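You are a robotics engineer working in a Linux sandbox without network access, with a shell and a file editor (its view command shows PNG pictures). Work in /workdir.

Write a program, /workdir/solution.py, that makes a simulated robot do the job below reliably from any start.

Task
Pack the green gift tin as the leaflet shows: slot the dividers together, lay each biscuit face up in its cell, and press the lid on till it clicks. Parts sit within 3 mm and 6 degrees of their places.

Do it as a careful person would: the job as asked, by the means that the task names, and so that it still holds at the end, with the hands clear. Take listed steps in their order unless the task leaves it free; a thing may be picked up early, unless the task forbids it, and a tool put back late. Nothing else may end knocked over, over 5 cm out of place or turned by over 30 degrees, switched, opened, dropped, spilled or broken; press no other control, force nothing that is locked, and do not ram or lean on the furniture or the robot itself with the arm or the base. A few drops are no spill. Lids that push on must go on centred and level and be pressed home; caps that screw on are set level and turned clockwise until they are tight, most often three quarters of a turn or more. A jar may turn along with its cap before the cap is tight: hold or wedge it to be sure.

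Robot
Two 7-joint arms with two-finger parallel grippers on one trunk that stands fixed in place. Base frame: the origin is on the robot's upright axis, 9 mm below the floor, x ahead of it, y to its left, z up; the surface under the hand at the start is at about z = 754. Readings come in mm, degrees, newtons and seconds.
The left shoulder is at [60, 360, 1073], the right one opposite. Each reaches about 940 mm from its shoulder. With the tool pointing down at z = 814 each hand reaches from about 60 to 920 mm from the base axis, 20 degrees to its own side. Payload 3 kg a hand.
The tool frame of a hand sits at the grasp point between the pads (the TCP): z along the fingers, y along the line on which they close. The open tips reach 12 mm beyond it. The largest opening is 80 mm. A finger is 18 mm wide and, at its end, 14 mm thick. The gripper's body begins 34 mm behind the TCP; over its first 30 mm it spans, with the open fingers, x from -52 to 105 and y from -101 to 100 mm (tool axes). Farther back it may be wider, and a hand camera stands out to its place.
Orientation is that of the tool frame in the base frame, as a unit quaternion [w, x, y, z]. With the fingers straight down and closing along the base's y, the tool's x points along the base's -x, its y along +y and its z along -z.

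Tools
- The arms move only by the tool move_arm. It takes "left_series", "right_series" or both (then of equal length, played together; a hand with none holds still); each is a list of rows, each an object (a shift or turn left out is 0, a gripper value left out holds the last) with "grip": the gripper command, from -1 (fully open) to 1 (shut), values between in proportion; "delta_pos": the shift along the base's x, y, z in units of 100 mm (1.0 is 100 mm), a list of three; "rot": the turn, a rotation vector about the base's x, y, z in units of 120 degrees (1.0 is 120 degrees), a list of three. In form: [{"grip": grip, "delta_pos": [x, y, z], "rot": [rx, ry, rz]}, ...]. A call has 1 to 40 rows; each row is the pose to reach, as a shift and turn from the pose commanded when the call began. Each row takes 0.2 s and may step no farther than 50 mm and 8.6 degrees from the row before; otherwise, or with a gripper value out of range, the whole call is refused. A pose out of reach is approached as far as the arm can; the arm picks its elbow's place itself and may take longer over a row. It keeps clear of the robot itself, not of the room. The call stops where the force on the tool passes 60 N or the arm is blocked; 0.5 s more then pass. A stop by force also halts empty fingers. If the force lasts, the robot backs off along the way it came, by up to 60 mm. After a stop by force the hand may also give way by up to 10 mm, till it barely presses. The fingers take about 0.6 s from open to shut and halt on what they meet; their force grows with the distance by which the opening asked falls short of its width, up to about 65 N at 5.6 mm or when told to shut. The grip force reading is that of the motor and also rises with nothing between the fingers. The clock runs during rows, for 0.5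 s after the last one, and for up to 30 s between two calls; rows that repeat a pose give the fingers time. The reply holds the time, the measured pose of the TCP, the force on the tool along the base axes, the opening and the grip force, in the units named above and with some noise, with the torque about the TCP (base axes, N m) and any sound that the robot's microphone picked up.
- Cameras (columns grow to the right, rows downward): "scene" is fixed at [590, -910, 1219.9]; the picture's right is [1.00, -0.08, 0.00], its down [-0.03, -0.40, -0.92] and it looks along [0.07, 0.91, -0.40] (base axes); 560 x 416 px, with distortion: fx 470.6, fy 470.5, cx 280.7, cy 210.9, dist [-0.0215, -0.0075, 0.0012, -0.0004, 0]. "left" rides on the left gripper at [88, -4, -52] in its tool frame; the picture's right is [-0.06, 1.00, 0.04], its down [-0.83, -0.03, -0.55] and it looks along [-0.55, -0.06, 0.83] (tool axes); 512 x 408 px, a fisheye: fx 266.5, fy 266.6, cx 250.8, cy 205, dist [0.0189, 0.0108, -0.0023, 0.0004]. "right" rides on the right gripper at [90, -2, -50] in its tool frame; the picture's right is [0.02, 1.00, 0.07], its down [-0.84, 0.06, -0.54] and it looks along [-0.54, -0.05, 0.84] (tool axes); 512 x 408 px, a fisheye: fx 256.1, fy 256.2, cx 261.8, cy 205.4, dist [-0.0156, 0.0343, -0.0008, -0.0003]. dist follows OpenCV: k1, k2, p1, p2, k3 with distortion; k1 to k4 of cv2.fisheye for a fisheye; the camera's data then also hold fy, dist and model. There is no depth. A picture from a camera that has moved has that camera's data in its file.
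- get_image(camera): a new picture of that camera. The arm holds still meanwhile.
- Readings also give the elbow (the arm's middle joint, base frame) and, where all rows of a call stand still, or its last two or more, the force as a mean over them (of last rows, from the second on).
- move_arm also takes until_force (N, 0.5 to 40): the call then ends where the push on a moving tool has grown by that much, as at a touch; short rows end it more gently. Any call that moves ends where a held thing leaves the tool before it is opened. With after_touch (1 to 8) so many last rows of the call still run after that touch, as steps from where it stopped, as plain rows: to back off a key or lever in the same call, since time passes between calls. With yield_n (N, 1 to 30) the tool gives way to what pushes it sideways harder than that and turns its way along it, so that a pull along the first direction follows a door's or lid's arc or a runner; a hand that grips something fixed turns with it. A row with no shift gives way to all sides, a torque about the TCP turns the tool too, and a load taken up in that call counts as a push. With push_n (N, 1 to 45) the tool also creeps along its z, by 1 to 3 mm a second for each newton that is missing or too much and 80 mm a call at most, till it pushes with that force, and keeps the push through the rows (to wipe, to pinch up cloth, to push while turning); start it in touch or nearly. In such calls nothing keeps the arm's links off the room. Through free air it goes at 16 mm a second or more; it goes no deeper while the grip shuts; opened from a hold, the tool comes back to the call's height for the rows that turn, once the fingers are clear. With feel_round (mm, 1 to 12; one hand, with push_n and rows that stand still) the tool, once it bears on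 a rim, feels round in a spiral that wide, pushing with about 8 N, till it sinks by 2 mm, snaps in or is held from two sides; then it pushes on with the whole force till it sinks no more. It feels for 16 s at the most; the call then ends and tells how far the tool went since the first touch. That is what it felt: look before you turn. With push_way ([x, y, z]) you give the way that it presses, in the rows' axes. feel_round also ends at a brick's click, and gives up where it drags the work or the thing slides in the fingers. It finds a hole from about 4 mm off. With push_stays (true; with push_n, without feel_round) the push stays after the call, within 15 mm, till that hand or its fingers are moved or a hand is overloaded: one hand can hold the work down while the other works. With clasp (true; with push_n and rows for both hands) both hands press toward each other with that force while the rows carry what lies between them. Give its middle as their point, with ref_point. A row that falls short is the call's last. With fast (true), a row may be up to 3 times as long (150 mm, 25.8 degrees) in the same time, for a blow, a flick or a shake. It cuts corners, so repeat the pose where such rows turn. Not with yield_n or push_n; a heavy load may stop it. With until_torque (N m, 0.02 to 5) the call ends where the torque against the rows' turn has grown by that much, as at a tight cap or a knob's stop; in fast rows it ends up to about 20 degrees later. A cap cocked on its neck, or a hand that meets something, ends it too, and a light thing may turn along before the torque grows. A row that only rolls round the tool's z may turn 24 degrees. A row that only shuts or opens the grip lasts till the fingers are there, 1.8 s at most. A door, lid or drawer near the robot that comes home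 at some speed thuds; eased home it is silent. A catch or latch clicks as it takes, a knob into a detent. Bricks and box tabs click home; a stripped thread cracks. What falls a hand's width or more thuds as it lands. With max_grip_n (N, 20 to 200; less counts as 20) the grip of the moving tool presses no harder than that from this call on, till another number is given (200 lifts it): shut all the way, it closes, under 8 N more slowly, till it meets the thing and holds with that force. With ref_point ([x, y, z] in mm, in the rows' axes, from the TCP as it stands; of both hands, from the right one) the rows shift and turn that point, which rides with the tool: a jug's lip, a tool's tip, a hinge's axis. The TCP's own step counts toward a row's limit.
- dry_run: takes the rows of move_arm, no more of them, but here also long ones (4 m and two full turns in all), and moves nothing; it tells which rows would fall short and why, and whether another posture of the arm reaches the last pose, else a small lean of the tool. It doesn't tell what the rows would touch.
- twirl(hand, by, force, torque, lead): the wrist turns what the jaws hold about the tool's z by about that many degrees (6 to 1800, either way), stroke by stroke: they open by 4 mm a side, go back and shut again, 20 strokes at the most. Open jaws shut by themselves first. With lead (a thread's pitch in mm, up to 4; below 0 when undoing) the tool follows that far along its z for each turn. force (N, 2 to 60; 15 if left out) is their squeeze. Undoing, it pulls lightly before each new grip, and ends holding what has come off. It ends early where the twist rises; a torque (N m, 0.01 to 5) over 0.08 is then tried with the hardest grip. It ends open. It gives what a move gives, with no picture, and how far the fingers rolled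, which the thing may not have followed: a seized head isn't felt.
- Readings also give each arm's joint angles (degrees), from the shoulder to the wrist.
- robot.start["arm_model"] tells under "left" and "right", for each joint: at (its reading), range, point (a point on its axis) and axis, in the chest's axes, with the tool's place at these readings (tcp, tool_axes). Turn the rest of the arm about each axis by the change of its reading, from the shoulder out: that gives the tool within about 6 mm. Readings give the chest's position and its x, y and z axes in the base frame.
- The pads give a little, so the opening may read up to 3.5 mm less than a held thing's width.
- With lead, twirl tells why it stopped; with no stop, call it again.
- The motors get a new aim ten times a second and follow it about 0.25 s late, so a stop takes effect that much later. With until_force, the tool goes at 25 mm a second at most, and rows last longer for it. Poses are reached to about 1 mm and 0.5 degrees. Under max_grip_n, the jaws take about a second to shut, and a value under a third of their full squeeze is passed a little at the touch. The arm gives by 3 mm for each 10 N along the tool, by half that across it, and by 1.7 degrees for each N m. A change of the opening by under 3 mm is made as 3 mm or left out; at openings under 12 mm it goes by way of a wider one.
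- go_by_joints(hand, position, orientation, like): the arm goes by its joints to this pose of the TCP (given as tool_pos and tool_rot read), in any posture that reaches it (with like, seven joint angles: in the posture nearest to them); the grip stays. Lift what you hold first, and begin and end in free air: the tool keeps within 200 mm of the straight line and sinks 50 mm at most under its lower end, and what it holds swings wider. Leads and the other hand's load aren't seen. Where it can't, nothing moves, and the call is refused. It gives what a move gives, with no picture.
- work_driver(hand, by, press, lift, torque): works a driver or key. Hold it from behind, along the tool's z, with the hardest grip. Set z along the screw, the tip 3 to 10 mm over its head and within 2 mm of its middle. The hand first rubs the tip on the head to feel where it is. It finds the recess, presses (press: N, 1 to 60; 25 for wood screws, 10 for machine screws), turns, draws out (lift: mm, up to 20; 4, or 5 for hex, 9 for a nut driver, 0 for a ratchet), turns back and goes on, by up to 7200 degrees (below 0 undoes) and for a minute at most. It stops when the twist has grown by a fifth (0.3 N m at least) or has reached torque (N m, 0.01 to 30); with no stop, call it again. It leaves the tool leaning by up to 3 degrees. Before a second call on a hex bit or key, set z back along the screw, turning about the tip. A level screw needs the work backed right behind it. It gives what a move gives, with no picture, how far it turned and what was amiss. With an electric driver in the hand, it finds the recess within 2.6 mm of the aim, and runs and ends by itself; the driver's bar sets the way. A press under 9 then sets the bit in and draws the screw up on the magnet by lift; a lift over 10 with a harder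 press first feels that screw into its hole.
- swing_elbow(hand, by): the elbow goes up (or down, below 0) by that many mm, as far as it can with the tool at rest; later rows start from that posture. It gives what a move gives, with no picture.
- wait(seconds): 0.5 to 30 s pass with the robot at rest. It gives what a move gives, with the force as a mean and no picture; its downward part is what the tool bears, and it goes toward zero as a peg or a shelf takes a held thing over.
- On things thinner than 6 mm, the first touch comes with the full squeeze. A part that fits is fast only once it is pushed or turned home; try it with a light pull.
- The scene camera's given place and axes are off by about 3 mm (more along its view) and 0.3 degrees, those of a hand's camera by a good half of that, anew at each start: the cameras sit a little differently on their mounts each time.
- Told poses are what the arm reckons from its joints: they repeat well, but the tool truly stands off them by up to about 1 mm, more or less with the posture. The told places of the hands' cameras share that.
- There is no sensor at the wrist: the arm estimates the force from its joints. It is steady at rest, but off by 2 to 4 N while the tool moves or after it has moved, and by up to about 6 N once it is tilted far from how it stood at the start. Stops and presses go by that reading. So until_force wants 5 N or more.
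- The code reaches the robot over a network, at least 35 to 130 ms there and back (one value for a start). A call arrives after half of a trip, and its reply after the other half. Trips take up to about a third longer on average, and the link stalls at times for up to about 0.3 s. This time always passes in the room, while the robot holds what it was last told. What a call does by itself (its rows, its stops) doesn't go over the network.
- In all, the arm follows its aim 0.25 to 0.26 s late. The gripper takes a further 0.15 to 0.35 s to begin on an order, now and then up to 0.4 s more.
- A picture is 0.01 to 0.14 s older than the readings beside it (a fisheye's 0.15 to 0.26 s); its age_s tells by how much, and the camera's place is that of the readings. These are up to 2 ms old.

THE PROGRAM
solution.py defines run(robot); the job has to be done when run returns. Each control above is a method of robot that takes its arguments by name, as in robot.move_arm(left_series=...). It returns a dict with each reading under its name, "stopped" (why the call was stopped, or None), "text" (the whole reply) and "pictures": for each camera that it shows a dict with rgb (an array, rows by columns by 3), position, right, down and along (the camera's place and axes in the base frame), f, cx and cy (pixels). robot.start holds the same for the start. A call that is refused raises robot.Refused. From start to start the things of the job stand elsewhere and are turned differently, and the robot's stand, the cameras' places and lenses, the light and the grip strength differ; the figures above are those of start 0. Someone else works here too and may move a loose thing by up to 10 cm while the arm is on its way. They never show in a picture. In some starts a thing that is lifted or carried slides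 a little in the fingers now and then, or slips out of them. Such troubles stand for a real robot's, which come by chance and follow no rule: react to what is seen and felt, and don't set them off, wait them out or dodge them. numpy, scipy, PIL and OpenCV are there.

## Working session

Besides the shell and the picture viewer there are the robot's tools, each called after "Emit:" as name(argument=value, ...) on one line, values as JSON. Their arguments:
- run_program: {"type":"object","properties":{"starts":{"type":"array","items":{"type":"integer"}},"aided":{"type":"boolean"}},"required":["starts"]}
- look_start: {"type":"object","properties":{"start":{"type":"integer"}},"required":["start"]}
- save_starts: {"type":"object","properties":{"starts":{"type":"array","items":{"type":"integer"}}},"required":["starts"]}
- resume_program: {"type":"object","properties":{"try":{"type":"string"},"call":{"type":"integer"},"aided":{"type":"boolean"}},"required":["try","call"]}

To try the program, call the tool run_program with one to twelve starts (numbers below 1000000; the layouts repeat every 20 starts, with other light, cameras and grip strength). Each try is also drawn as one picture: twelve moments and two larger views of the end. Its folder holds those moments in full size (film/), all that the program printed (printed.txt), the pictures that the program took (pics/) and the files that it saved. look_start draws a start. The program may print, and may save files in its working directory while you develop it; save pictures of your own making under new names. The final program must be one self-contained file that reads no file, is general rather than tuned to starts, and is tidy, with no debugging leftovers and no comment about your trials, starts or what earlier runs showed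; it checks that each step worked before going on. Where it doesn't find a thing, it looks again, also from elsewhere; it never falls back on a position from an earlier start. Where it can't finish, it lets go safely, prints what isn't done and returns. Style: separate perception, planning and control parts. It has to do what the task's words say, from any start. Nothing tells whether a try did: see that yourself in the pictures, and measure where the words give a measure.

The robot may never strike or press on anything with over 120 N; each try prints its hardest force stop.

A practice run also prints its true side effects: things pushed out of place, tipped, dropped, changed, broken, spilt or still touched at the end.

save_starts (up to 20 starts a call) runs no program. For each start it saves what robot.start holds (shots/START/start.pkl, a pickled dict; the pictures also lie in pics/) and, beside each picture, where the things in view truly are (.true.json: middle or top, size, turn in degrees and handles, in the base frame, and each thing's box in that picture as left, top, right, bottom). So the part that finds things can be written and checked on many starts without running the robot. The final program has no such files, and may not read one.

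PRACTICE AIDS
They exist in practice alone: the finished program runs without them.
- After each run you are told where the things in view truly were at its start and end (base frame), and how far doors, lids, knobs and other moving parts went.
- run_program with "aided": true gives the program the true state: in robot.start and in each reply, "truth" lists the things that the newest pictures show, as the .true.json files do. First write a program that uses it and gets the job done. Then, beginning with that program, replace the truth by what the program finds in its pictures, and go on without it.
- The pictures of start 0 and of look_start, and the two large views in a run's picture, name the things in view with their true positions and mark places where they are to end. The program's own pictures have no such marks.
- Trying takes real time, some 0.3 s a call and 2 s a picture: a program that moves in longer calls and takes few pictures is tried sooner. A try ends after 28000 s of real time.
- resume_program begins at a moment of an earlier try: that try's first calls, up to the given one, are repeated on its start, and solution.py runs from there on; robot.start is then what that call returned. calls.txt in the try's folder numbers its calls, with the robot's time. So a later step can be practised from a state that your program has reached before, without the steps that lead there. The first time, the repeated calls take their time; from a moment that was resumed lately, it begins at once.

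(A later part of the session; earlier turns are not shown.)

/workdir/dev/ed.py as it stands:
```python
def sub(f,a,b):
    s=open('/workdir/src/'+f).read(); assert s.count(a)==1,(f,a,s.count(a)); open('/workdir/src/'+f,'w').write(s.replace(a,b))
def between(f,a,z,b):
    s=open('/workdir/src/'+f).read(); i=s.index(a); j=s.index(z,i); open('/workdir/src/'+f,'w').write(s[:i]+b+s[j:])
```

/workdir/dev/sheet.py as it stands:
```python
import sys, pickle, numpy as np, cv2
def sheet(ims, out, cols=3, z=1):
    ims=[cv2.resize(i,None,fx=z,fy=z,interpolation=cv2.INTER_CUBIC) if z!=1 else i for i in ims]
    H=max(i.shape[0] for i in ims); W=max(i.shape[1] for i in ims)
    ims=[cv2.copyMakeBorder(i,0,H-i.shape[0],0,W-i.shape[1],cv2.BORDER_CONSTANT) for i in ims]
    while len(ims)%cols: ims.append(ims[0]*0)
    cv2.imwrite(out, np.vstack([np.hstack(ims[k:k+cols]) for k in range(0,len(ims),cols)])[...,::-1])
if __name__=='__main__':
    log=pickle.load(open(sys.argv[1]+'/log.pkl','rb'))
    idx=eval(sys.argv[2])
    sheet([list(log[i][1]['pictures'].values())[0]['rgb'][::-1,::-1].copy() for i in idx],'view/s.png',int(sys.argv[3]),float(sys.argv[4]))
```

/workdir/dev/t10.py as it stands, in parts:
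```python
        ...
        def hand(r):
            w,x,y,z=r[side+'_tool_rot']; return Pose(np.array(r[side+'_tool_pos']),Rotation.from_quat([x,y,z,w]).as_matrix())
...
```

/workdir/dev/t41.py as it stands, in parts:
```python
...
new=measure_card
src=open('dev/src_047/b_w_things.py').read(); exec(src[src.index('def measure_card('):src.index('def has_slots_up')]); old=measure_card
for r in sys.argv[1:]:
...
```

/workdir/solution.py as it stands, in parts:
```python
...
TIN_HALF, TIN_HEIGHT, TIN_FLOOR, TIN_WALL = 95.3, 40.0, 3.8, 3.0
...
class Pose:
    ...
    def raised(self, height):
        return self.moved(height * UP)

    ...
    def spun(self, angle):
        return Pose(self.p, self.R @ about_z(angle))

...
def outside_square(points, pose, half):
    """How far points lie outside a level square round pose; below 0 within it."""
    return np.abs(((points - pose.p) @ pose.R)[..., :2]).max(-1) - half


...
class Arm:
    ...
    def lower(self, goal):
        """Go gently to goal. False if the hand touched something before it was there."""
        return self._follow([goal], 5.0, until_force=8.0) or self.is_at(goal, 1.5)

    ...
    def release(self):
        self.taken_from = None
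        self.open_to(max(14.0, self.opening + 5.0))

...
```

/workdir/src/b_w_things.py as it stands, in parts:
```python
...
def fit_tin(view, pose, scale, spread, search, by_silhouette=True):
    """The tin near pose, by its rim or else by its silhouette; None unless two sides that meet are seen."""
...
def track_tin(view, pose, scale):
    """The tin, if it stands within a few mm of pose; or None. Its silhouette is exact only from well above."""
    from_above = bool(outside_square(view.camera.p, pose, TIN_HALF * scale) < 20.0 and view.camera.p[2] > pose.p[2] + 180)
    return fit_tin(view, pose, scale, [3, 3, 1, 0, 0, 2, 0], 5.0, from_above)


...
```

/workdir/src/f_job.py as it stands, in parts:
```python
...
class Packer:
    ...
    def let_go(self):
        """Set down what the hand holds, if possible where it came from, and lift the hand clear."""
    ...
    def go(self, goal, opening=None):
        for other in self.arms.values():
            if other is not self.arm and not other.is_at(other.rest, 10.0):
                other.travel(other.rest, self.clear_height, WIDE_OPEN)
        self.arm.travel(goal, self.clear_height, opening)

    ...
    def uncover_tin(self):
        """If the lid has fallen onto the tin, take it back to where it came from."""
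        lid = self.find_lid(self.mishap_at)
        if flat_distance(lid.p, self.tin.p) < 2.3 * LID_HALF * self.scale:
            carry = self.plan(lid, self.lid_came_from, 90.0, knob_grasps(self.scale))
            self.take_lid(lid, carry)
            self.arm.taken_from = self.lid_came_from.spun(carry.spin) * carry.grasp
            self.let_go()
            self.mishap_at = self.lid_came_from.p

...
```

Emit:
run_program(starts=[618,605,601,606,612,604])

```text
start 618: the program ran to its end; ended at 371 s after 165 calls; force stops 0; side effects: none; picture: runs/053_start618/film.png
truly, at the start (base frame, mm): green gift tin middle [747.0, -183.0, 775.0], turned -89.0 degrees; card divider middle [583.0, 196.0, 776.0], turned 75.0 degrees; card divider middle [617.0, 186.0, 776.0], turned 75.0 degrees; card divider middle [651.0, 177.0, 776.0], turned 75.0 degrees; card divider middle [685.0, 168.0, 776.0], turned 75.0 degrees; chocolate sandwich biscuit middle [605.0, -366.0, 767.0], turned -161.0 degrees; chocolate sandwich biscuit middle [758.0, -371.0, 767.0], turned 82.0 degrees; chocolate sandwich biscuit middle [659.0, -539.0, 767.0], turned -169.0 degrees; chocolate sandwich biscuit middle [770.0, -463.0, 767.0], turned -68.0 degrees; apricot sandwich biscuit middle [571.0, -454.0, 766.0], turned 21.0 degrees; apricot sandwich biscuit middle [680.0, -373.0, 766.0], turned -144.0 degrees; apricot sandwich biscuit middle [688.0, -466.0, 766.0], turned 124.0 degrees; apricot sandwich biscuit middle [750.0, -531.0, 766.0], turned 104.0 degrees; raspberry sandwich biscuit middle [584.0, -532.0, 766.0], turned 48.0 degrees; gift tin lid middle [861.0, 212.0, 786.0], turned 48.0 degrees; small baking tray middle [679.0, -458.0, 760.0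], turned -90.0 degrees
truly, at the end (base frame, mm): green gift tin middle [746.0, -182.0, 775.0], turned -88.0 degrees; card divider middle [583.0, 196.0, 776.0], turned 75.0 degrees; card divider middle [617.0, 186.0, 776.0], turned 75.0 degrees; card divider middle [651.0, 177.0, 776.0], turned 75.0 degrees; card divider middle [685.0, 168.0, 776.0], turned 75.0 degrees; chocolate sandwich biscuit middle [605.0, -366.0, 767.0], turned -161.0 degrees; chocolate sandwich biscuit middle [758.0, -371.0, 767.0], turned 82.0 degrees; chocolate sandwich biscuit middle [659.0, -539.0, 767.0], turned -169.0 degrees; chocolate sandwich biscuit middle [770.0, -463.0, 767.0], turned -68.0 degrees; apricot sandwich biscuit middle [571.0, -454.0, 766.0], turned 21.0 degrees; apricot sandwich biscuit middle [680.0, -373.0, 766.0], turned -144.0 degrees; apricot sandwich biscuit middle [688.0, -466.0, 766.0], turned 124.0 degrees; apricot sandwich biscuit middle [750.0, -531.0, 766.0], turned 104.0 degrees; raspberry sandwich biscuit middle [584.0, -532.0, 766.0], turned 48.0 degrees; gift tin lid middle [746.0, -182.0, 805.0], turned 2.0 degrees; gift tin leaflet middle [1009.0, -182.0, 889.0], turned -99.0 degrees
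Could not lid: forced drop.
Could not lid: forced drop.
Could not lid: forced drop.
ok

start 605: the program ran to its end; ended at 382 s after 166 calls; force stops 0; side effects: none; picture: runs/053_start605/film.png
truly, at the start (base frame, mm): green gift tin middle [780.0, -52.0, 762.0], turned 83.0 degrees; card divider middle [613.0, 234.0, 763.0], turned -84.0 degrees; card divider middle [648.0, 238.0, 763.0], turned 96.0 degrees; card divider middle [683.0, 242.0, 763.0], turned 96.0 degrees; card divider middle [717.0, 246.0, 763.0], turned 96.0 degrees; chocolate sandwich biscuit middle [677.0, -332.0, 753.0], turned -128.0 degrees; chocolate sandwich biscuit middle [582.0, -415.0, 753.0], turned -21.0 degrees; chocolate sandwich biscuit middle [650.0, -519.0, 753.0], turned 124.0 degrees; chocolate sandwich biscuit middle [790.0, -333.0, 753.0], turned -167.0 degrees; apricot sandwich biscuit middle [574.0, -494.0, 752.0], turned 165.0 degrees; apricot sandwich biscuit middle [617.0, -349.0, 752.0], turned 140.0 degrees; apricot sandwich biscuit middle [667.0, -446.0, 752.0], turned -124.0 degrees; apricot sandwich biscuit middle [760.0, -512.0, 752.0], turned -108.0 degrees; raspberry sandwich biscuit middle [749.0, -443.0, 752.0], turned -101.0 degrees; gift tin lid middle [904.0, 331.0, 772.0], turned 154.0 degrees; small baking tray middle [683.0, -432.0, 746.0], turned -97.0 degrees
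truly, at the end (base frame, mm): green gift tin middle [779.0, -54.0, 762.0], turned 83.0 degrees; card divider middle [613.0, 234.0, 763.0], turned -84.0 degrees; card divider middle [648.0, 238.0, 763.0], turned 96.0 degrees; card divider middle [683.0, 242.0, 763.0], turned 96.0 degrees; card divider middle [716.0, 245.0, 763.0], turned 96.0 degrees; chocolate sandwich biscuit middle [677.0, -332.0, 753.0], turned -128.0 degrees; chocolate sandwich biscuit middle [582.0, -415.0, 753.0], turned -21.0 degrees; chocolate sandwich biscuit middle [650.0, -519.0, 753.0], turned 124.0 degrees; chocolate sandwich biscuit middle [790.0, -333.0, 753.0], turned -167.0 degrees; apricot sandwich biscuit middle [574.0, -494.0, 752.0], turned 165.0 degrees; apricot sandwich biscuit middle [617.0, -349.0, 752.0], turned 140.0 degrees; apricot sandwich biscuit middle [667.0, -446.0, 752.0], turned -124.0 degrees; apricot sandwich biscuit middle [760.0, -512.0, 752.0], turned -108.0 degrees; raspberry sandwich biscuit middle [749.0, -443.0, 752.0], turned -101.0 degrees; gift tin lid middle [779.0, -54.0, 792.0], turned 173.0 degrees; gift tin leaflet middle [1022.0, -137.0, 879.0], turned -92.0 degrees
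Could not lid: forced drop.
Could not lid: forced drop.
Could not lid: forced drop.
ok

start 601: the program ran to its end; ended at 312 s after 164 calls; force stops 0; side effects: none; picture: runs/053_start601/film.png
truly, at the start (base frame, mm): green gift tin middle [636.0, -17.0, 759.0], turned -159.0 degrees; card divider middle [487.0, 231.0, 760.0], turned 93.0 degrees; card divider middle [518.0, 232.0, 760.0], turned 93.0 degrees; card divider middle [549.0, 234.0, 760.0], turned 93.0 degrees; card divider middle [580.0, 235.0, 760.0], turned 93.0 degrees; chocolate sandwich biscuit middle [531.0, -271.0, 751.0], turned -85.0 degrees; chocolate sandwich biscuit middle [564.0, -320.0, 751.0], turned 46.0 degrees; chocolate sandwich biscuit middle [657.0, -439.0, 751.0], turned 155.0 degrees; chocolate sandwich biscuit middle [705.0, -318.0, 751.0], turned -138.0 degrees; apricot sandwich biscuit middle [550.0, -422.0, 751.0], turned 74.0 degrees; apricot sandwich biscuit middle [723.0, -417.0, 751.0], turned 160.0 degrees; apricot sandwich biscuit middle [615.0, -341.0, 751.0], turned 23.0 degrees; apricot sandwich biscuit middle [713.0, -236.0, 751.0], turned 29.0 degrees; raspberry sandwich biscuit middle [615.0, -240.0, 751.0], turned -102.0 degrees; gift tin lid middle [705.0, 242.0, 770.0], turned 93.0 degrees; small baking tray middle [638.0, -324.0, 746.0], turned -80.0 degrees
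truly, at the end (base frame, mm): green gift tin middle [635.0, -17.0, 759.0], turned -159.0 degrees; card divider middle [487.0, 231.0, 760.0], turned 93.0 degrees; card divider middle [518.0, 232.0, 760.0], turned 93.0 degrees; card divider middle [549.0, 234.0, 760.0], turned 93.0 degrees; card divider middle [579.0, 235.0, 760.0], turned 93.0 degrees; chocolate sandwich biscuit middle [531.0, -271.0, 751.0], turned -85.0 degrees; chocolate sandwich biscuit middle [564.0, -320.0, 751.0], turned 46.0 degrees; chocolate sandwich biscuit middle [657.0, -439.0, 751.0], turned 155.0 degrees; chocolate sandwich biscuit middle [705.0, -318.0, 751.0], turned -138.0 degrees; apricot sandwich biscuit middle [550.0, -422.0, 751.0], turned 74.0 degrees; apricot sandwich biscuit middle [723.0, -417.0, 751.0], turned 160.0 degrees; apricot sandwich biscuit middle [615.0, -341.0, 751.0], turned 23.0 degrees; apricot sandwich biscuit middle [713.0, -236.0, 751.0], turned 29.0 degrees; raspberry sandwich biscuit middle [615.0, -240.0, 751.0], turned -102.0 degrees; gift tin lid middle [635.0, -17.0, 785.0], turned 112.0 degrees; divider board middle [636.0, 238.0, 747.0], turned -87.0 degrees
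Could not lid: forced drop.
Could not lid: forced drop.
Could not lid: forced drop.
ok

start 606: the program ran to its end; ended at 358 s after 173 calls; force stops 0; side effects: none; picture: runs/053_start606/film.png
truly, at the start (base frame, mm): green gift tin middle [662.0, -14.0, 759.0], turned 14.0 degrees; card divider middle [476.0, 244.0, 760.0], turned 93.0 degrees; card divider middle [509.0, 245.0, 760.0], turned 93.0 degrees; card divider middle [542.0, 247.0, 760.0], turned 93.0 degrees; card divider middle [575.0, 248.0, 760.0], turned 93.0 degrees; chocolate sandwich biscuit middle [524.0, -263.0, 751.0], turned 107.0 degrees; chocolate sandwich biscuit middle [556.0, -316.0, 751.0], turned -83.0 degrees; chocolate sandwich biscuit middle [619.0, -431.0, 751.0], turned 141.0 degrees; chocolate sandwich biscuit middle [738.0, -328.0, 751.0], turned 166.0 degrees; apricot sandwich biscuit middle [736.0, -254.0, 751.0], turned 106.0 degrees; apricot sandwich biscuit middle [631.0, -244.0, 751.0], turned -48.0 degrees; apricot sandwich biscuit middle [626.0, -355.0, 751.0], turned 57.0 degrees; apricot sandwich biscuit middle [696.0, -423.0, 751.0], turned 116.0 degrees; raspberry sandwich biscuit middle [546.0, -418.0, 751.0], turned 86.0 degrees; gift tin lid middle [707.0, 254.0, 771.0], turned 93.0 degrees; small baking tray middle [638.0, -338.0, 746.0], turned -94.0 degrees
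truly, at the end (base frame, mm): green gift tin middle [663.0, -15.0, 759.0], turned 14.0 degrees; card divider middle [476.0, 244.0, 760.0], turned 93.0 degrees; card divider middle [509.0, 245.0, 760.0], turned 93.0 degrees; card divider middle [542.0, 247.0, 760.0], turned 93.0 degrees; card divider middle [574.0, 248.0, 760.0], turned 93.0 degrees; chocolate sandwich biscuit middle [524.0, -263.0, 751.0], turned 107.0 degrees; chocolate sandwich biscuit middle [556.0, -316.0, 751.0], turned -83.0 degrees; chocolate sandwich biscuit middle [619.0, -431.0, 751.0], turned 141.0 degrees; chocolate sandwich biscuit middle [738.0, -328.0, 751.0], turned 166.0 degrees; apricot sandwich biscuit middle [736.0, -254.0, 751.0], turned 106.0 degrees; apricot sandwich biscuit middle [631.0, -244.0, 751.0], turned -48.0 degrees; apricot sandwich biscuit middle [626.0, -355.0, 751.0], turned 57.0 degrees; apricot sandwich biscuit middle [696.0, -423.0, 751.0], turned 116.0 degrees; raspberry sandwich biscuit middle [546.0, -418.0, 751.0], turned 86.0 degrees; gift tin lid middle [663.0, -15.0, 787.0], turned 105.0 degrees; gift tin leaflet middle [973.0, -26.0, 874.0], turned -87.0 degrees
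Could not lid: it has moved.
Could not lid: forced drop.
Could not lid: forced drop.
Could not lid: forced drop.
ok

start 612: the program ran to its end; ended at 271 s after 150 calls; force stops 0; side effects: none; picture: runs/053_start612/film.png
truly, at the start (base frame, mm): green gift tin middle [698.0, 232.0, 756.0], turned -101.0 degrees; card divider middle [441.0, 521.0, 757.0], turned 88.0 degrees; card divider middle [472.0, 519.0, 757.0], turned 88.0 degrees; card divider middle [504.0, 518.0, 757.0], turned 88.0 degrees; card divider middle [535.0, 517.0, 757.0], turned 88.0 degrees; chocolate sandwich biscuit middle [594.0, -53.0, 748.0], turned -111.0 degrees; chocolate sandwich biscuit middle [564.0, -153.0, 748.0], turned 99.0 degrees; chocolate sandwich biscuit middle [668.0, -226.0, 748.0], turned 59.0 degrees; chocolate sandwich biscuit middle [762.0, -121.0, 748.0], turned -16.0 degrees; apricot sandwich biscuit middle [597.0, -198.0, 748.0], turned 151.0 degrees; apricot sandwich biscuit middle [740.0, -38.0, 748.0], turned 77.0 degrees; apricot sandwich biscuit middle [679.0, -152.0, 748.0], turned 173.0 degrees; apricot sandwich biscuit middle [744.0, -209.0, 748.0], turned -156.0 degrees; raspberry sandwich biscuit middle [653.0, -61.0, 748.0], turned 80.0 degrees; gift tin lid middle [660.0, 513.0, 767.0], turned 88.0 degrees; divider board middle [591.0, 515.0, 743.0], turned -92.0 degrees
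truly, at the end (base frame, mm): green gift tin middle [698.0, 230.0, 756.0], turned -101.0 degrees; card divider middle [441.0, 521.0, 757.0], turned 88.0 degrees; card divider middle [472.0, 519.0, 757.0], turned 88.0 degrees; card divider middle [504.0, 518.0, 757.0], turned 88.0 degrees; card divider middle [535.0, 517.0, 757.0], turned 88.0 degrees; chocolate sandwich biscuit middle [594.0, -53.0, 748.0], turned -111.0 degrees; chocolate sandwich biscuit middle [564.0, -153.0, 748.0], turned 99.0 degrees; chocolate sandwich biscuit middle [668.0, -226.0, 748.0], turned 59.0 degrees; chocolate sandwich biscuit middle [762.0, -121.0, 748.0], turned -16.0 degrees; apricot sandwich biscuit middle [597.0, -198.0, 748.0], turned 151.0 degrees; apricot sandwich biscuit middle [740.0, -38.0, 748.0], turned 77.0 degrees; apricot sandwich biscuit middle [679.0, -152.0, 748.0], turned 173.0 degrees; apricot sandwich biscuit middle [744.0, -209.0, 748.0], turned -156.0 degrees; raspberry sandwich biscuit middle [653.0, -61.0, 748.0], turned 80.0 degrees; gift tin lid middle [698.0, 230.0, 782.0], turned 79.0 degrees; gift tin leaflet middle [968.0, 209.0, 873.0], turned -79.0 degrees
Could not lid: forced drop.
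Could not lid: forced drop.
Could not lid: forced drop.
ok

start 604: the program ran to its end; ended at 294 s after 154 calls; force stops 0; side effects: none; picture: runs/053_start604/film.png
truly, at the start (base frame, mm): green gift tin middle [758.0, 178.0, 762.0], turned 26.0 degrees; card divider middle [568.0, 475.0, 763.0], turned 94.0 degrees; card divider middle [602.0, 478.0, 763.0], turned 94.0 degrees; card divider middle [637.0, 480.0, 763.0], turned 94.0 degrees; card divider middle [671.0, 483.0, 763.0], turned 94.0 degrees; chocolate sandwich biscuit middle [666.0, -89.0, 753.0], turned 24.0 degrees; chocolate sandwich biscuit middle [715.0, -136.0, 753.0], turned -87.0 degrees; chocolate sandwich biscuit middle [810.0, -191.0, 753.0], turned -66.0 degrees; chocolate sandwich biscuit middle [864.0, -110.0, 753.0], turned 16.0 degrees; apricot sandwich biscuit middle [707.0, -229.0, 753.0], turned -150.0 degrees; apricot sandwich biscuit middle [846.0, 9.0, 753.0], turned 87.0 degrees; apricot sandwich biscuit middle [790.0, -105.0, 753.0], turned -54.0 degrees; apricot sandwich biscuit middle [910.0, -157.0, 753.0], turned 3.0 degrees; raspberry sandwich biscuit middle [744.0, -64.0, 753.0], turned 116.0 degrees; gift tin lid middle [819.0, 586.0, 773.0], turned -7.0 degrees; small baking tray middle [784.0, -125.0, 747.0], turned -69.0 degrees
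truly, at the end (base frame, mm): green gift tin middle [758.0, 177.0, 762.0], turned 26.0 degrees; card divider middle [568.0, 475.0, 763.0], turned 94.0 degrees; card divider middle [602.0, 478.0, 763.0], turned 94.0 degrees; card divider middle [637.0, 480.0, 763.0], turned 94.0 degrees; card divider middle [671.0, 483.0, 763.0], turned 94.0 degrees; chocolate sandwich biscuit middle [666.0, -89.0, 753.0], turned 24.0 degrees; chocolate sandwich biscuit middle [715.0, -136.0, 753.0], turned -87.0 degrees; chocolate sandwich biscuit middle [810.0, -191.0, 753.0], turned -66.0 degrees; chocolate sandwich biscuit middle [864.0, -110.0, 753.0], turned 16.0 degrees; apricot sandwich biscuit middle [707.0, -229.0, 753.0], turned -150.0 degrees; apricot sandwich biscuit middle [846.0, 9.0, 753.0], turned 87.0 degrees; apricot sandwich biscuit middle [790.0, -105.0, 753.0], turned -54.0 degrees; apricot sandwich biscuit middle [910.0, -157.0, 753.0], turned 3.0 degrees; raspberry sandwich biscuit middle [744.0, -64.0, 753.0], turned 116.0 degrees; gift tin lid middle [758.0, 177.0, 792.0], turned -64.0 degrees; gift tin leaflet middle [1072.0, 168.0, 871.0], turned -84.0 degrees
Could not lid: forced drop.
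Could not lid: forced drop.
Could not lid: forced drop.
ok
```

```bash
cd /workdir && for s in 618 606 604; do echo == $s; cut -c1-170 runs/053_start$s/notes.txt | grep -v "lower take\|STEP"; done
```

```text
== 618
[20] tin [ 746.38 -183.16  795.65] 1.32 1.0582 753.32 None
[27] lid [114.21 394.35 -14.84] -43.85 6.94 1.0
[30] cells
[35] clamp left 24.0 lean 24.39
[36] DROP at 16 22
[47] lid [20.46 76.27  9.74] 9.26 5.76 0.95
[53] clamp left 24.0 lean 22.7
[55] !! <genexpr><_follow<move<travel<go<let_go<uncover_tin<set_lid_on stopped in row 5 (left hand): the held thing left the tool; the commanded pose is now the measured 
[56] lower let_go left [0. 0. 0.] [0.5  0.1  0.43] -0.09
[61] cells
[68] lid [ 36.   123.85   5.45] 13.79 7.93 0.99
[71] cells
[76] clamp right 24.0 lean 6.27
[77] DROP at 3 7
[86] lid [20.29 74.71  9.55] 7.47 5.72 0.94
[92] clamp left 24.0 lean 22.83
[95] lower let_go left [ 0.14  0.35 -0.17] [0.44 0.55 0.43] 0.02
[100] cells
[107] lid [113.54 393.28 -14.92] -44.11 6.77 0.99
[110] cells
[115] clamp left 24.2 lean 24.75
[116] DROP at 5 22
[125] lid [ 87.54 308.48 -14.21] 36.04 0.28 0.99
[128] cells
[135] lid [ 87.42 307.97 -14.08] 36.09 0.34 1.0
[138] cells
[143] clamp left 24.2 lean 29.91
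[158] !! press<w<set_lid_on None snap []
[159] press [-0.11  0.79  1.53] 15.2:-1 11.0:-0 7.6:-0 3.5:-1 2.7:3 2.7:8 2.6:12 2.6:16 2.5:21 2.5:24 1.5:28
[165] lid [-0.82  0.73  3.49] 0.09 0.22 1.0
[165] cpu 21.52
== 606
[20] tin [660.93 -14.12 778.67] 14.46 0.9994 738.69 None
[27] lid [ 45.24 267.95 -12.55] -12.05 0.26 1.0
[29] cells
[35] cells
[42] lid [ 53.87 297.71 -12.47] -12.28 4.29 1.0
[44] cells
[49] clamp left 23.0 lean 4.75
[50] DROP at 12 16
[59] lid [10.67 49.51 10.92] -1.59 4.86 0.96
[64] clamp left 23.0 lean 5.24
[67] lower let_go left [ 0.36  0.53 -0.2 ] [ 0.46  0.03 -0.  ] 0.24
[72] cells
[79] lid [ 54.38 298.67 -12.2 ] -12.3 4.33 1.0
[81] cells
[86] clamp left 23.0 lean 4.36
[87] DROP at 9 16
[96] lid [ 16.29 102.24  10.44] -3.91 8.81 0.97
[101] clamp left 23.0 lean 8.98
[104] !! <genexpr><_follow<lower<_lw<let_go<uncover_tin<set_lid_on stopped in row 8 (left hand): the force on the tool changed by as much as was asked; the commanded pose
[104] lower let_go left [-0.44  0.63 -0.7 ] [ 0.46 -0.17  3.5 ] 0.19
[109] cells
[116] lid [ 54.01 298.05 -12.99] -12.03 4.22 1.0
[118] cells
[123] clamp left 23.0 lean 4.49
[124] DROP at 2 16
[133] lid [ 46.01 257.39 -12.87] -10.61 0.33 1.0
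[136] cells
[143] lid [ 47.59 257.28 -12.36] -10.57 0.26 1.0
[145] cells
[150] clamp left 23.0 lean 0.11
[166] !! press<w<set_lid_on None snap []
[167] press [ 0.46 -0.09 -3.74] 14.2:-1 10.8:-2 6.9:-1 3.4:-1 2.4:4 2.3:10 2.3:14 2.2:20 2.1:25 2.0:30 -0.0:33 -3.7:32
[173] lid [ 0.13 -0.38  3.28] 0.04 0.35 0.96
[173] cpu 23.14
== 604
[20] tin [757.85 176.57 783.47] 26.05 1.0484 741.53 None
[29] lid [ 61.18 407.76 -15.58] -33.28 5.26 1.0
[31] cells
[36] clamp left 24.0 lean 5.62
[37] DROP at 12 22
[46] lid [ 23.31 154.33   3.77] 22.05 7.11 1.0
[51] clamp left 24.0 lean 11.32
[54] lower let_go left [-0.19  0.12  0.02] [-0.09  0.32  0.42] -0.1
[58] cells
[64] lid [ 61.13 407.9  -15.69] -33.57 5.35 1.0
[66] cells
[71] clamp left 24.0 lean 5.62
[72] DROP at 6 22
[81] lid [ 45.48 296.15  -2.17] 40.55 5.62 1.0
[83] cells
[89] lid [ 45.39 296.29  -2.25] 40.57 5.54 1.0
[91] cells
[96] clamp left 24.0 lean 5.54
[97] DROP at 12 16
[106] lid [ 7.16 56.36 11.29] 7.92 5.48 1.0
[111] clamp left 24.0 lean 11.53
[114] lower let_go left [-0.09 -0.08 -0.28] [0.01 0.22 0.62] -0.25
[118] cells
[124] lid [ 61.69 408.3  -15.7 ] -33.72 5.2 1.0
[126] cells
[131] clamp left 24.0 lean 5.62
[147] !! press<w<set_lid_on None snap []
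[148] press [-0.08  0.24  1.26] 14.6:-3 10.9:-4 7.6:-4 4.2:-4 2.5:-0 2.4:6 2.4:13 2.4:16 2.3:22 2.3:26 2.2:32 1.3:36
[154] lid [ 0.04 -0.22  3.46] 0.1 0.34 1.0
[154] cpu 22.81
```

View /workdir/runs/053_start606/film.png

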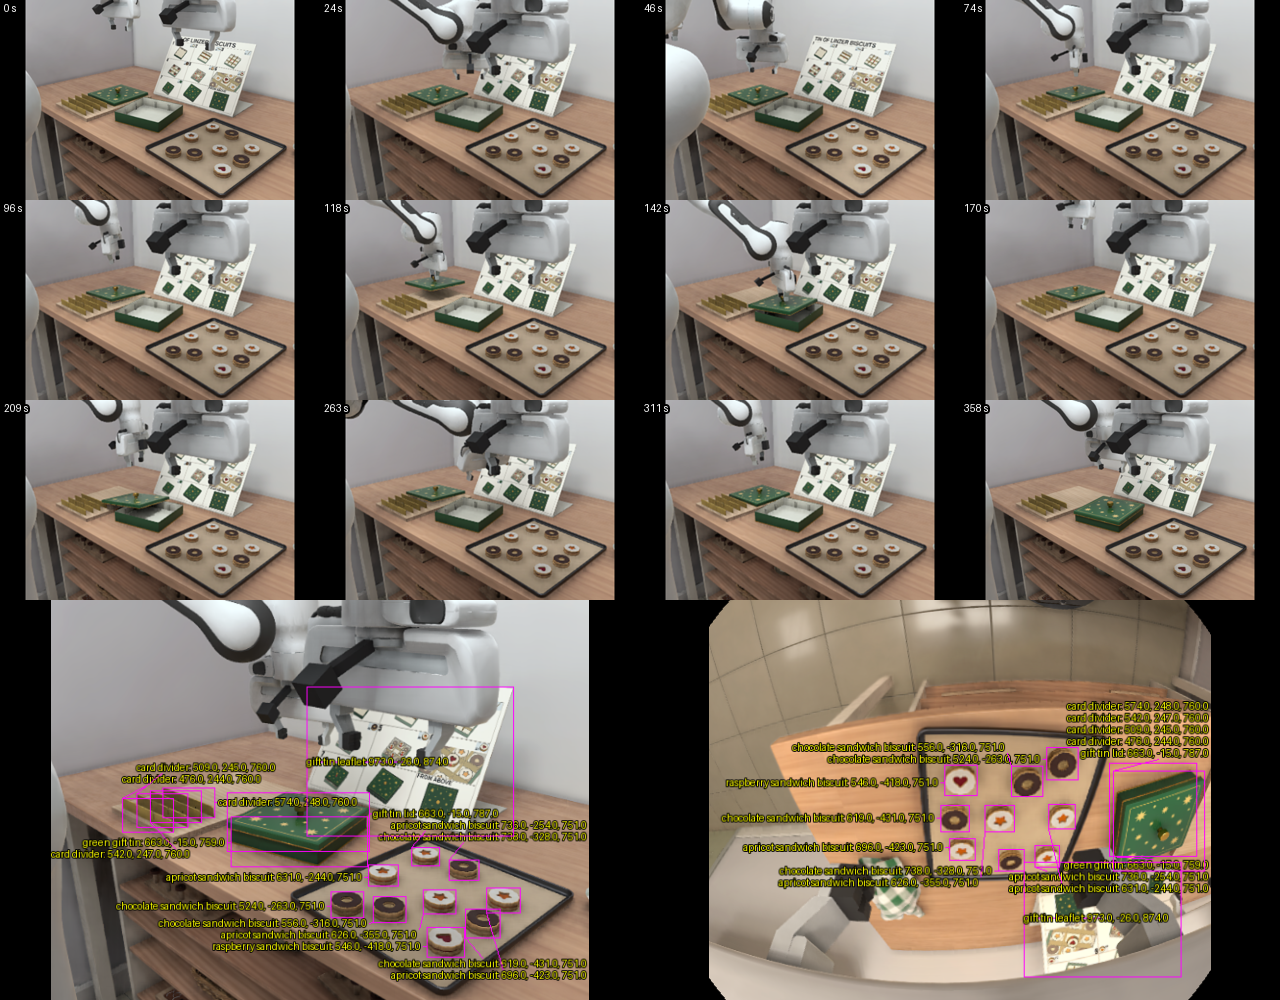

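```bash
cd /workdir && python3 - <<'E'
exec(open('dev/ed.py').read())
sub('f_job.py','''            self.arm.taken_from = self.lid_came_from.spun(carry.spin) * carry.grasp
            self.let_go()
''','''            hand = self.lid_came_from.spun(carry.spin) * carry.grasp
            self.go(hand.raised(25.0))
            self.arm.lower(hand)
            self.arm.release()
''')
between('b_w_things.py','    from_above = bool(','    return fit_tin(view, pose, scale, [3, 3, 1','''    eye = view.camera.p
    from_above = bool(outside_square(eye, pose, TIN_HALF * scale) < 20.0 and eye[2] > pose.p[2] + 180.0)
''')
E
./build.sh; awk 'length>120{print FILENAME": "FNR}' solution.py; python3 - <<'E'
import ast,re,collections
s=open('/workdir/solution.py').read(); t=ast.parse(s)
c=collections.Counter(re.findall(r'[A-Za-z_]\w*',s))
for n in ast.walk(t):
    if isinstance(n,(ast.FunctionDef,ast.ClassDef)) and c[n.name]<2: print('def',n.name)
    if isinstance(n,ast.Name) and isinstance(n.ctx,ast.Store) and c[n.id]<2: print('name',n.id)
    if isinstance(n,ast.alias) and c[n.asname or n.name]<2: print('import',n.name)
E
cat dev/t49.py | head -30; cat dev/chk.py
```

```text
1604 solution.py
def __mul__
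def __getitem__
def __add__
exec(open('dev/data.py').read())
rng=np.random.default_rng(0)
for r in sys.argv[1:]:
    N=open(f'runs/{r}/notes.txt').read().split('\n'); l=[l for l in N if '] tin' in l][0]; sc=float(l.split(']')[2].split()[1]); p0=np.array(l.split('[')[2].split(']')[0].split(),float); z=p0[2]
    l=[l for l in N if '] prepared' in l][0]; i0=int(l[1:l.index(']')]); tin=Pose(np.array(l.split('[')[2].split(']')[0].split(),float),about_z(float(l.split(']')[2].split()[0])))
    o=[];fp=[];miss=0;sp=[];ld=[]
    for s in shots(r):
        k=[k for k in ('view_tin','look_into','look<deliver','look<insert','beside<card_over') if k in s.stack]
        if 'search<find_tin' in s.stack: sp.append([(int(flat_distance(x.pose.p,p0)),round(float(x.support),2)) for x in spot_tin(V(s),788.,np.arange(.86,1.15,.04))[:2]])
        if 'search<find_lid' in s.stack:
            sp.append([(int(flat_distance(x.pose.p,tin.p)),round(float(x.support),2)) for x in spot_tin(V(s),z,[sc])[:2]]); f=spot_lid(V(s),z-16*sc,sc); ld.append(f and round(float(f.support),2))
        if 'view_lid<w<press' in s.stack: ld.append('p%.2f'%(fit_lid([V(s)],tin.raised(2),sc,10.) or Fit(0,0,np.ones(1),np.zeros(1))).support)
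        if s.i<=i0 or not k or 'search' in s.stack: continue
        v=V(s); P=Pose(at_height(tin.p,z),tin.R); f0=track_tin(v,P,sc)
        if not f0: miss+=1; continue
        tin=f0.pose; f=fit_outline([v],tin_silhouette(v,P,sc),P,sc,[3, 3, 1, 0, 0, 2, 0], 5.0)
        if f.support>.75 and outside_square(v.camera.p,P,TIN_HALF*sc)<.1*(v.camera.p-P.p)[2]: o.append(flat_distance(f.pose.p,tin.p))
        fp.append(bool(track_tin(v,P.moved(rng.uniform(25,100)*heading(rng.uniform(0,360))).spun(rng.uniform(-8,8)),sc)))
    print(r[9:],'miss',miss,'sil',len(o),len(fp),np.percentile(o,[50,90,100]).round(1),'fp',sum(fp),[x and x[0][0] for x in sp],'lid',*ld[:4])
exec(open('dev/data.py').read())
ims=[]
for d in sorted(glob.glob(f'runs/{sys.argv[1]}_*')):
    r=os.path.basename(d); N=open(d+'/notes.txt').read().split('\n')
    print(r[4:],[l for l in N if '] cells' in l][-1],'|',[l for l in N if '] lid' in l][-1:],'rubs',sum('RUB' in l for l in N), [l.split('] ',1)[1][:60] for l in N if 'FALLEN' in l])
    L=pickle.load(open(d+'/rec.pkl','rb')); print('    heard',Counter(str(l[2]['heard'])[:40] for l in L if l[2].get('heard')).most_common())
    s=[s for s in shots(r) if 'view_tin<inspect_cells' in s.stack][-1]; v=V(s); c=v.project(v.camera.p+v.hand.R@CLEAR_SIGHT*230).astype(int)
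    im=cv2.copyMakeBorder(s.pic['rgb'],150,150,150,150,0)[c[1]+15:c[1]+285,c[0]+15:c[0]+285][::-1,::-1].copy(); cv2.putText(im,r[9:],(3,14),0,.5,(255,255,0)); ims.append(im)
sheet(ims,'view/chk.png',4,1.45)
```

```bash
cd /workdir && mkdir -p dev/src_054 && cp src/*.py dev/src_054/ && md5sum solution.py && ls runs/052_start618/pics | tail -6 && cat runs/052_start618/pics/$(ls runs/052_start618/pics | grep json | tail -1) && cat dev/data.py
```

```text
a5d028c0471a65c0eef4e4072d85a421  solution.py
566_left.json
566_left.png
578_right.json
578_right.png
581_right.json
581_right.png
{"position": [607.7, -209.9, 997.5], "right": [-0.9136, 0.4064, -0.0116], "down": [0.3159, 0.7275, 0.6091], "along": [0.256, 0.5529, -0.793], "f": 262.6, "cx": 247.1, "cy": 194.8, "fy": 262.7, "dist": [0.0028, 0.0296, -0.0005, -0.0009], "model": "fisheye", "age_s": 0.208}import pickle,glob,sys,os,numpy as np,cv2
sys.path.insert(0,'/workdir/dev')
from sheet import sheet
np.set_printoptions(precision=2,suppress=True,linewidth=200)
for f in sorted(glob.glob('/workdir/src/[a-d]_*.py')): exec(compile(open(f).read(),f,'exec'))
class Shot: pass
def shots(run):
    log=pickle.load(open(f'/workdir/runs/{run}/rec.pkl','rb')); out=[]
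    for i,(n,kw,r,tag) in enumerate(log):
        if 'left_tool_pos' in r: last=r
        for cam,p in (r.get('pictures') or {}).items():
            if cam=='scene': continue
            s=Shot(); s.i=i; s.cam=cam; s.pic=p; s.stack=tag; s.tag=tag.split(':')[-1] if i else 'start'; s.truth=r.get('truth'); s.hand=None; s.opening=80; s.run=run
            if cam!='scene':
                w,x,y,z=last[cam+'_tool_rot']; s.hand=Pose(np.array(last[cam+'_tool_pos'],float),Rotation.from_quat([x,y,z,w]).as_matrix()); s.opening=last[cam+'_grip_width']
            out.append(s)
    for cam in ('left','right'):
        ss=[s for s in out if s.cam==cam]; mount=ss[0].hand.inverse()*camera_pose(ss[0].pic)
        E=[find_mount_error(View(s.pic,mount,opening=s.opening)) for s in ss[:5] if s.opening>75]; E=[e for e in E if e is not None]
        for s in ss: s.mount=mount; s.err=np.median(E,0); s.errs=E
    return out
def V(s): return View(s.pic,s.mount,s.opening,s.err)
def tin_truth(s):
    t=sel(s.truth,'green gift')
    if not t: return None,None
    t=t[0]; sc=t['size'][0]/194; z=(t['centre'][2]+20*sc+t['foot_top_z'][0]+40*sc+t['foot_top_z'][1])/3
    return Pose(at_height(t['centre'],z),about_z(t['yaw'])),sc
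RUNS=[os.path.basename(os.path.dirname(f)) for f in sorted(glob.glob('/workdir/runs/01[23]_*/rec.pkl'))]
def sel(T,n): return [t for t in T if n in t['name']]
def draw(s,v,P,ok=None,z=3,pad=25,gamma=.7,crop=True):
    uv=v.project(P); H,W=v.image.shape[:2]
    ins=(uv>0).all(1)&(uv<[W,H]).all(1)
    lo=np.clip(uv[ins].min(0)-pad,0,None).astype(int) if crop and ins.any() else np.array([0,0]); hi=(uv[ins].max(0)+pad).astype(int) if crop and ins.any() else [W,H]
    im=cv2.resize((255*(s.pic['rgb'][lo[1]:hi[1],lo[0]:hi[0]]/255.)**gamma).astype(np.uint8),None,fx=z,fy=z,interpolation=cv2.INTER_CUBIC)
    for k,u in enumerate(uv):
        if ins[k]: cv2.circle(im,tuple(int(round(c)) for c in (u-lo+.5)*z-.5),1,(0,255,255) if ok is None or ok[k] else (255,0,0),-1)
    return im if s.cam=='scene' else im[::-1,::-1].copy()
```

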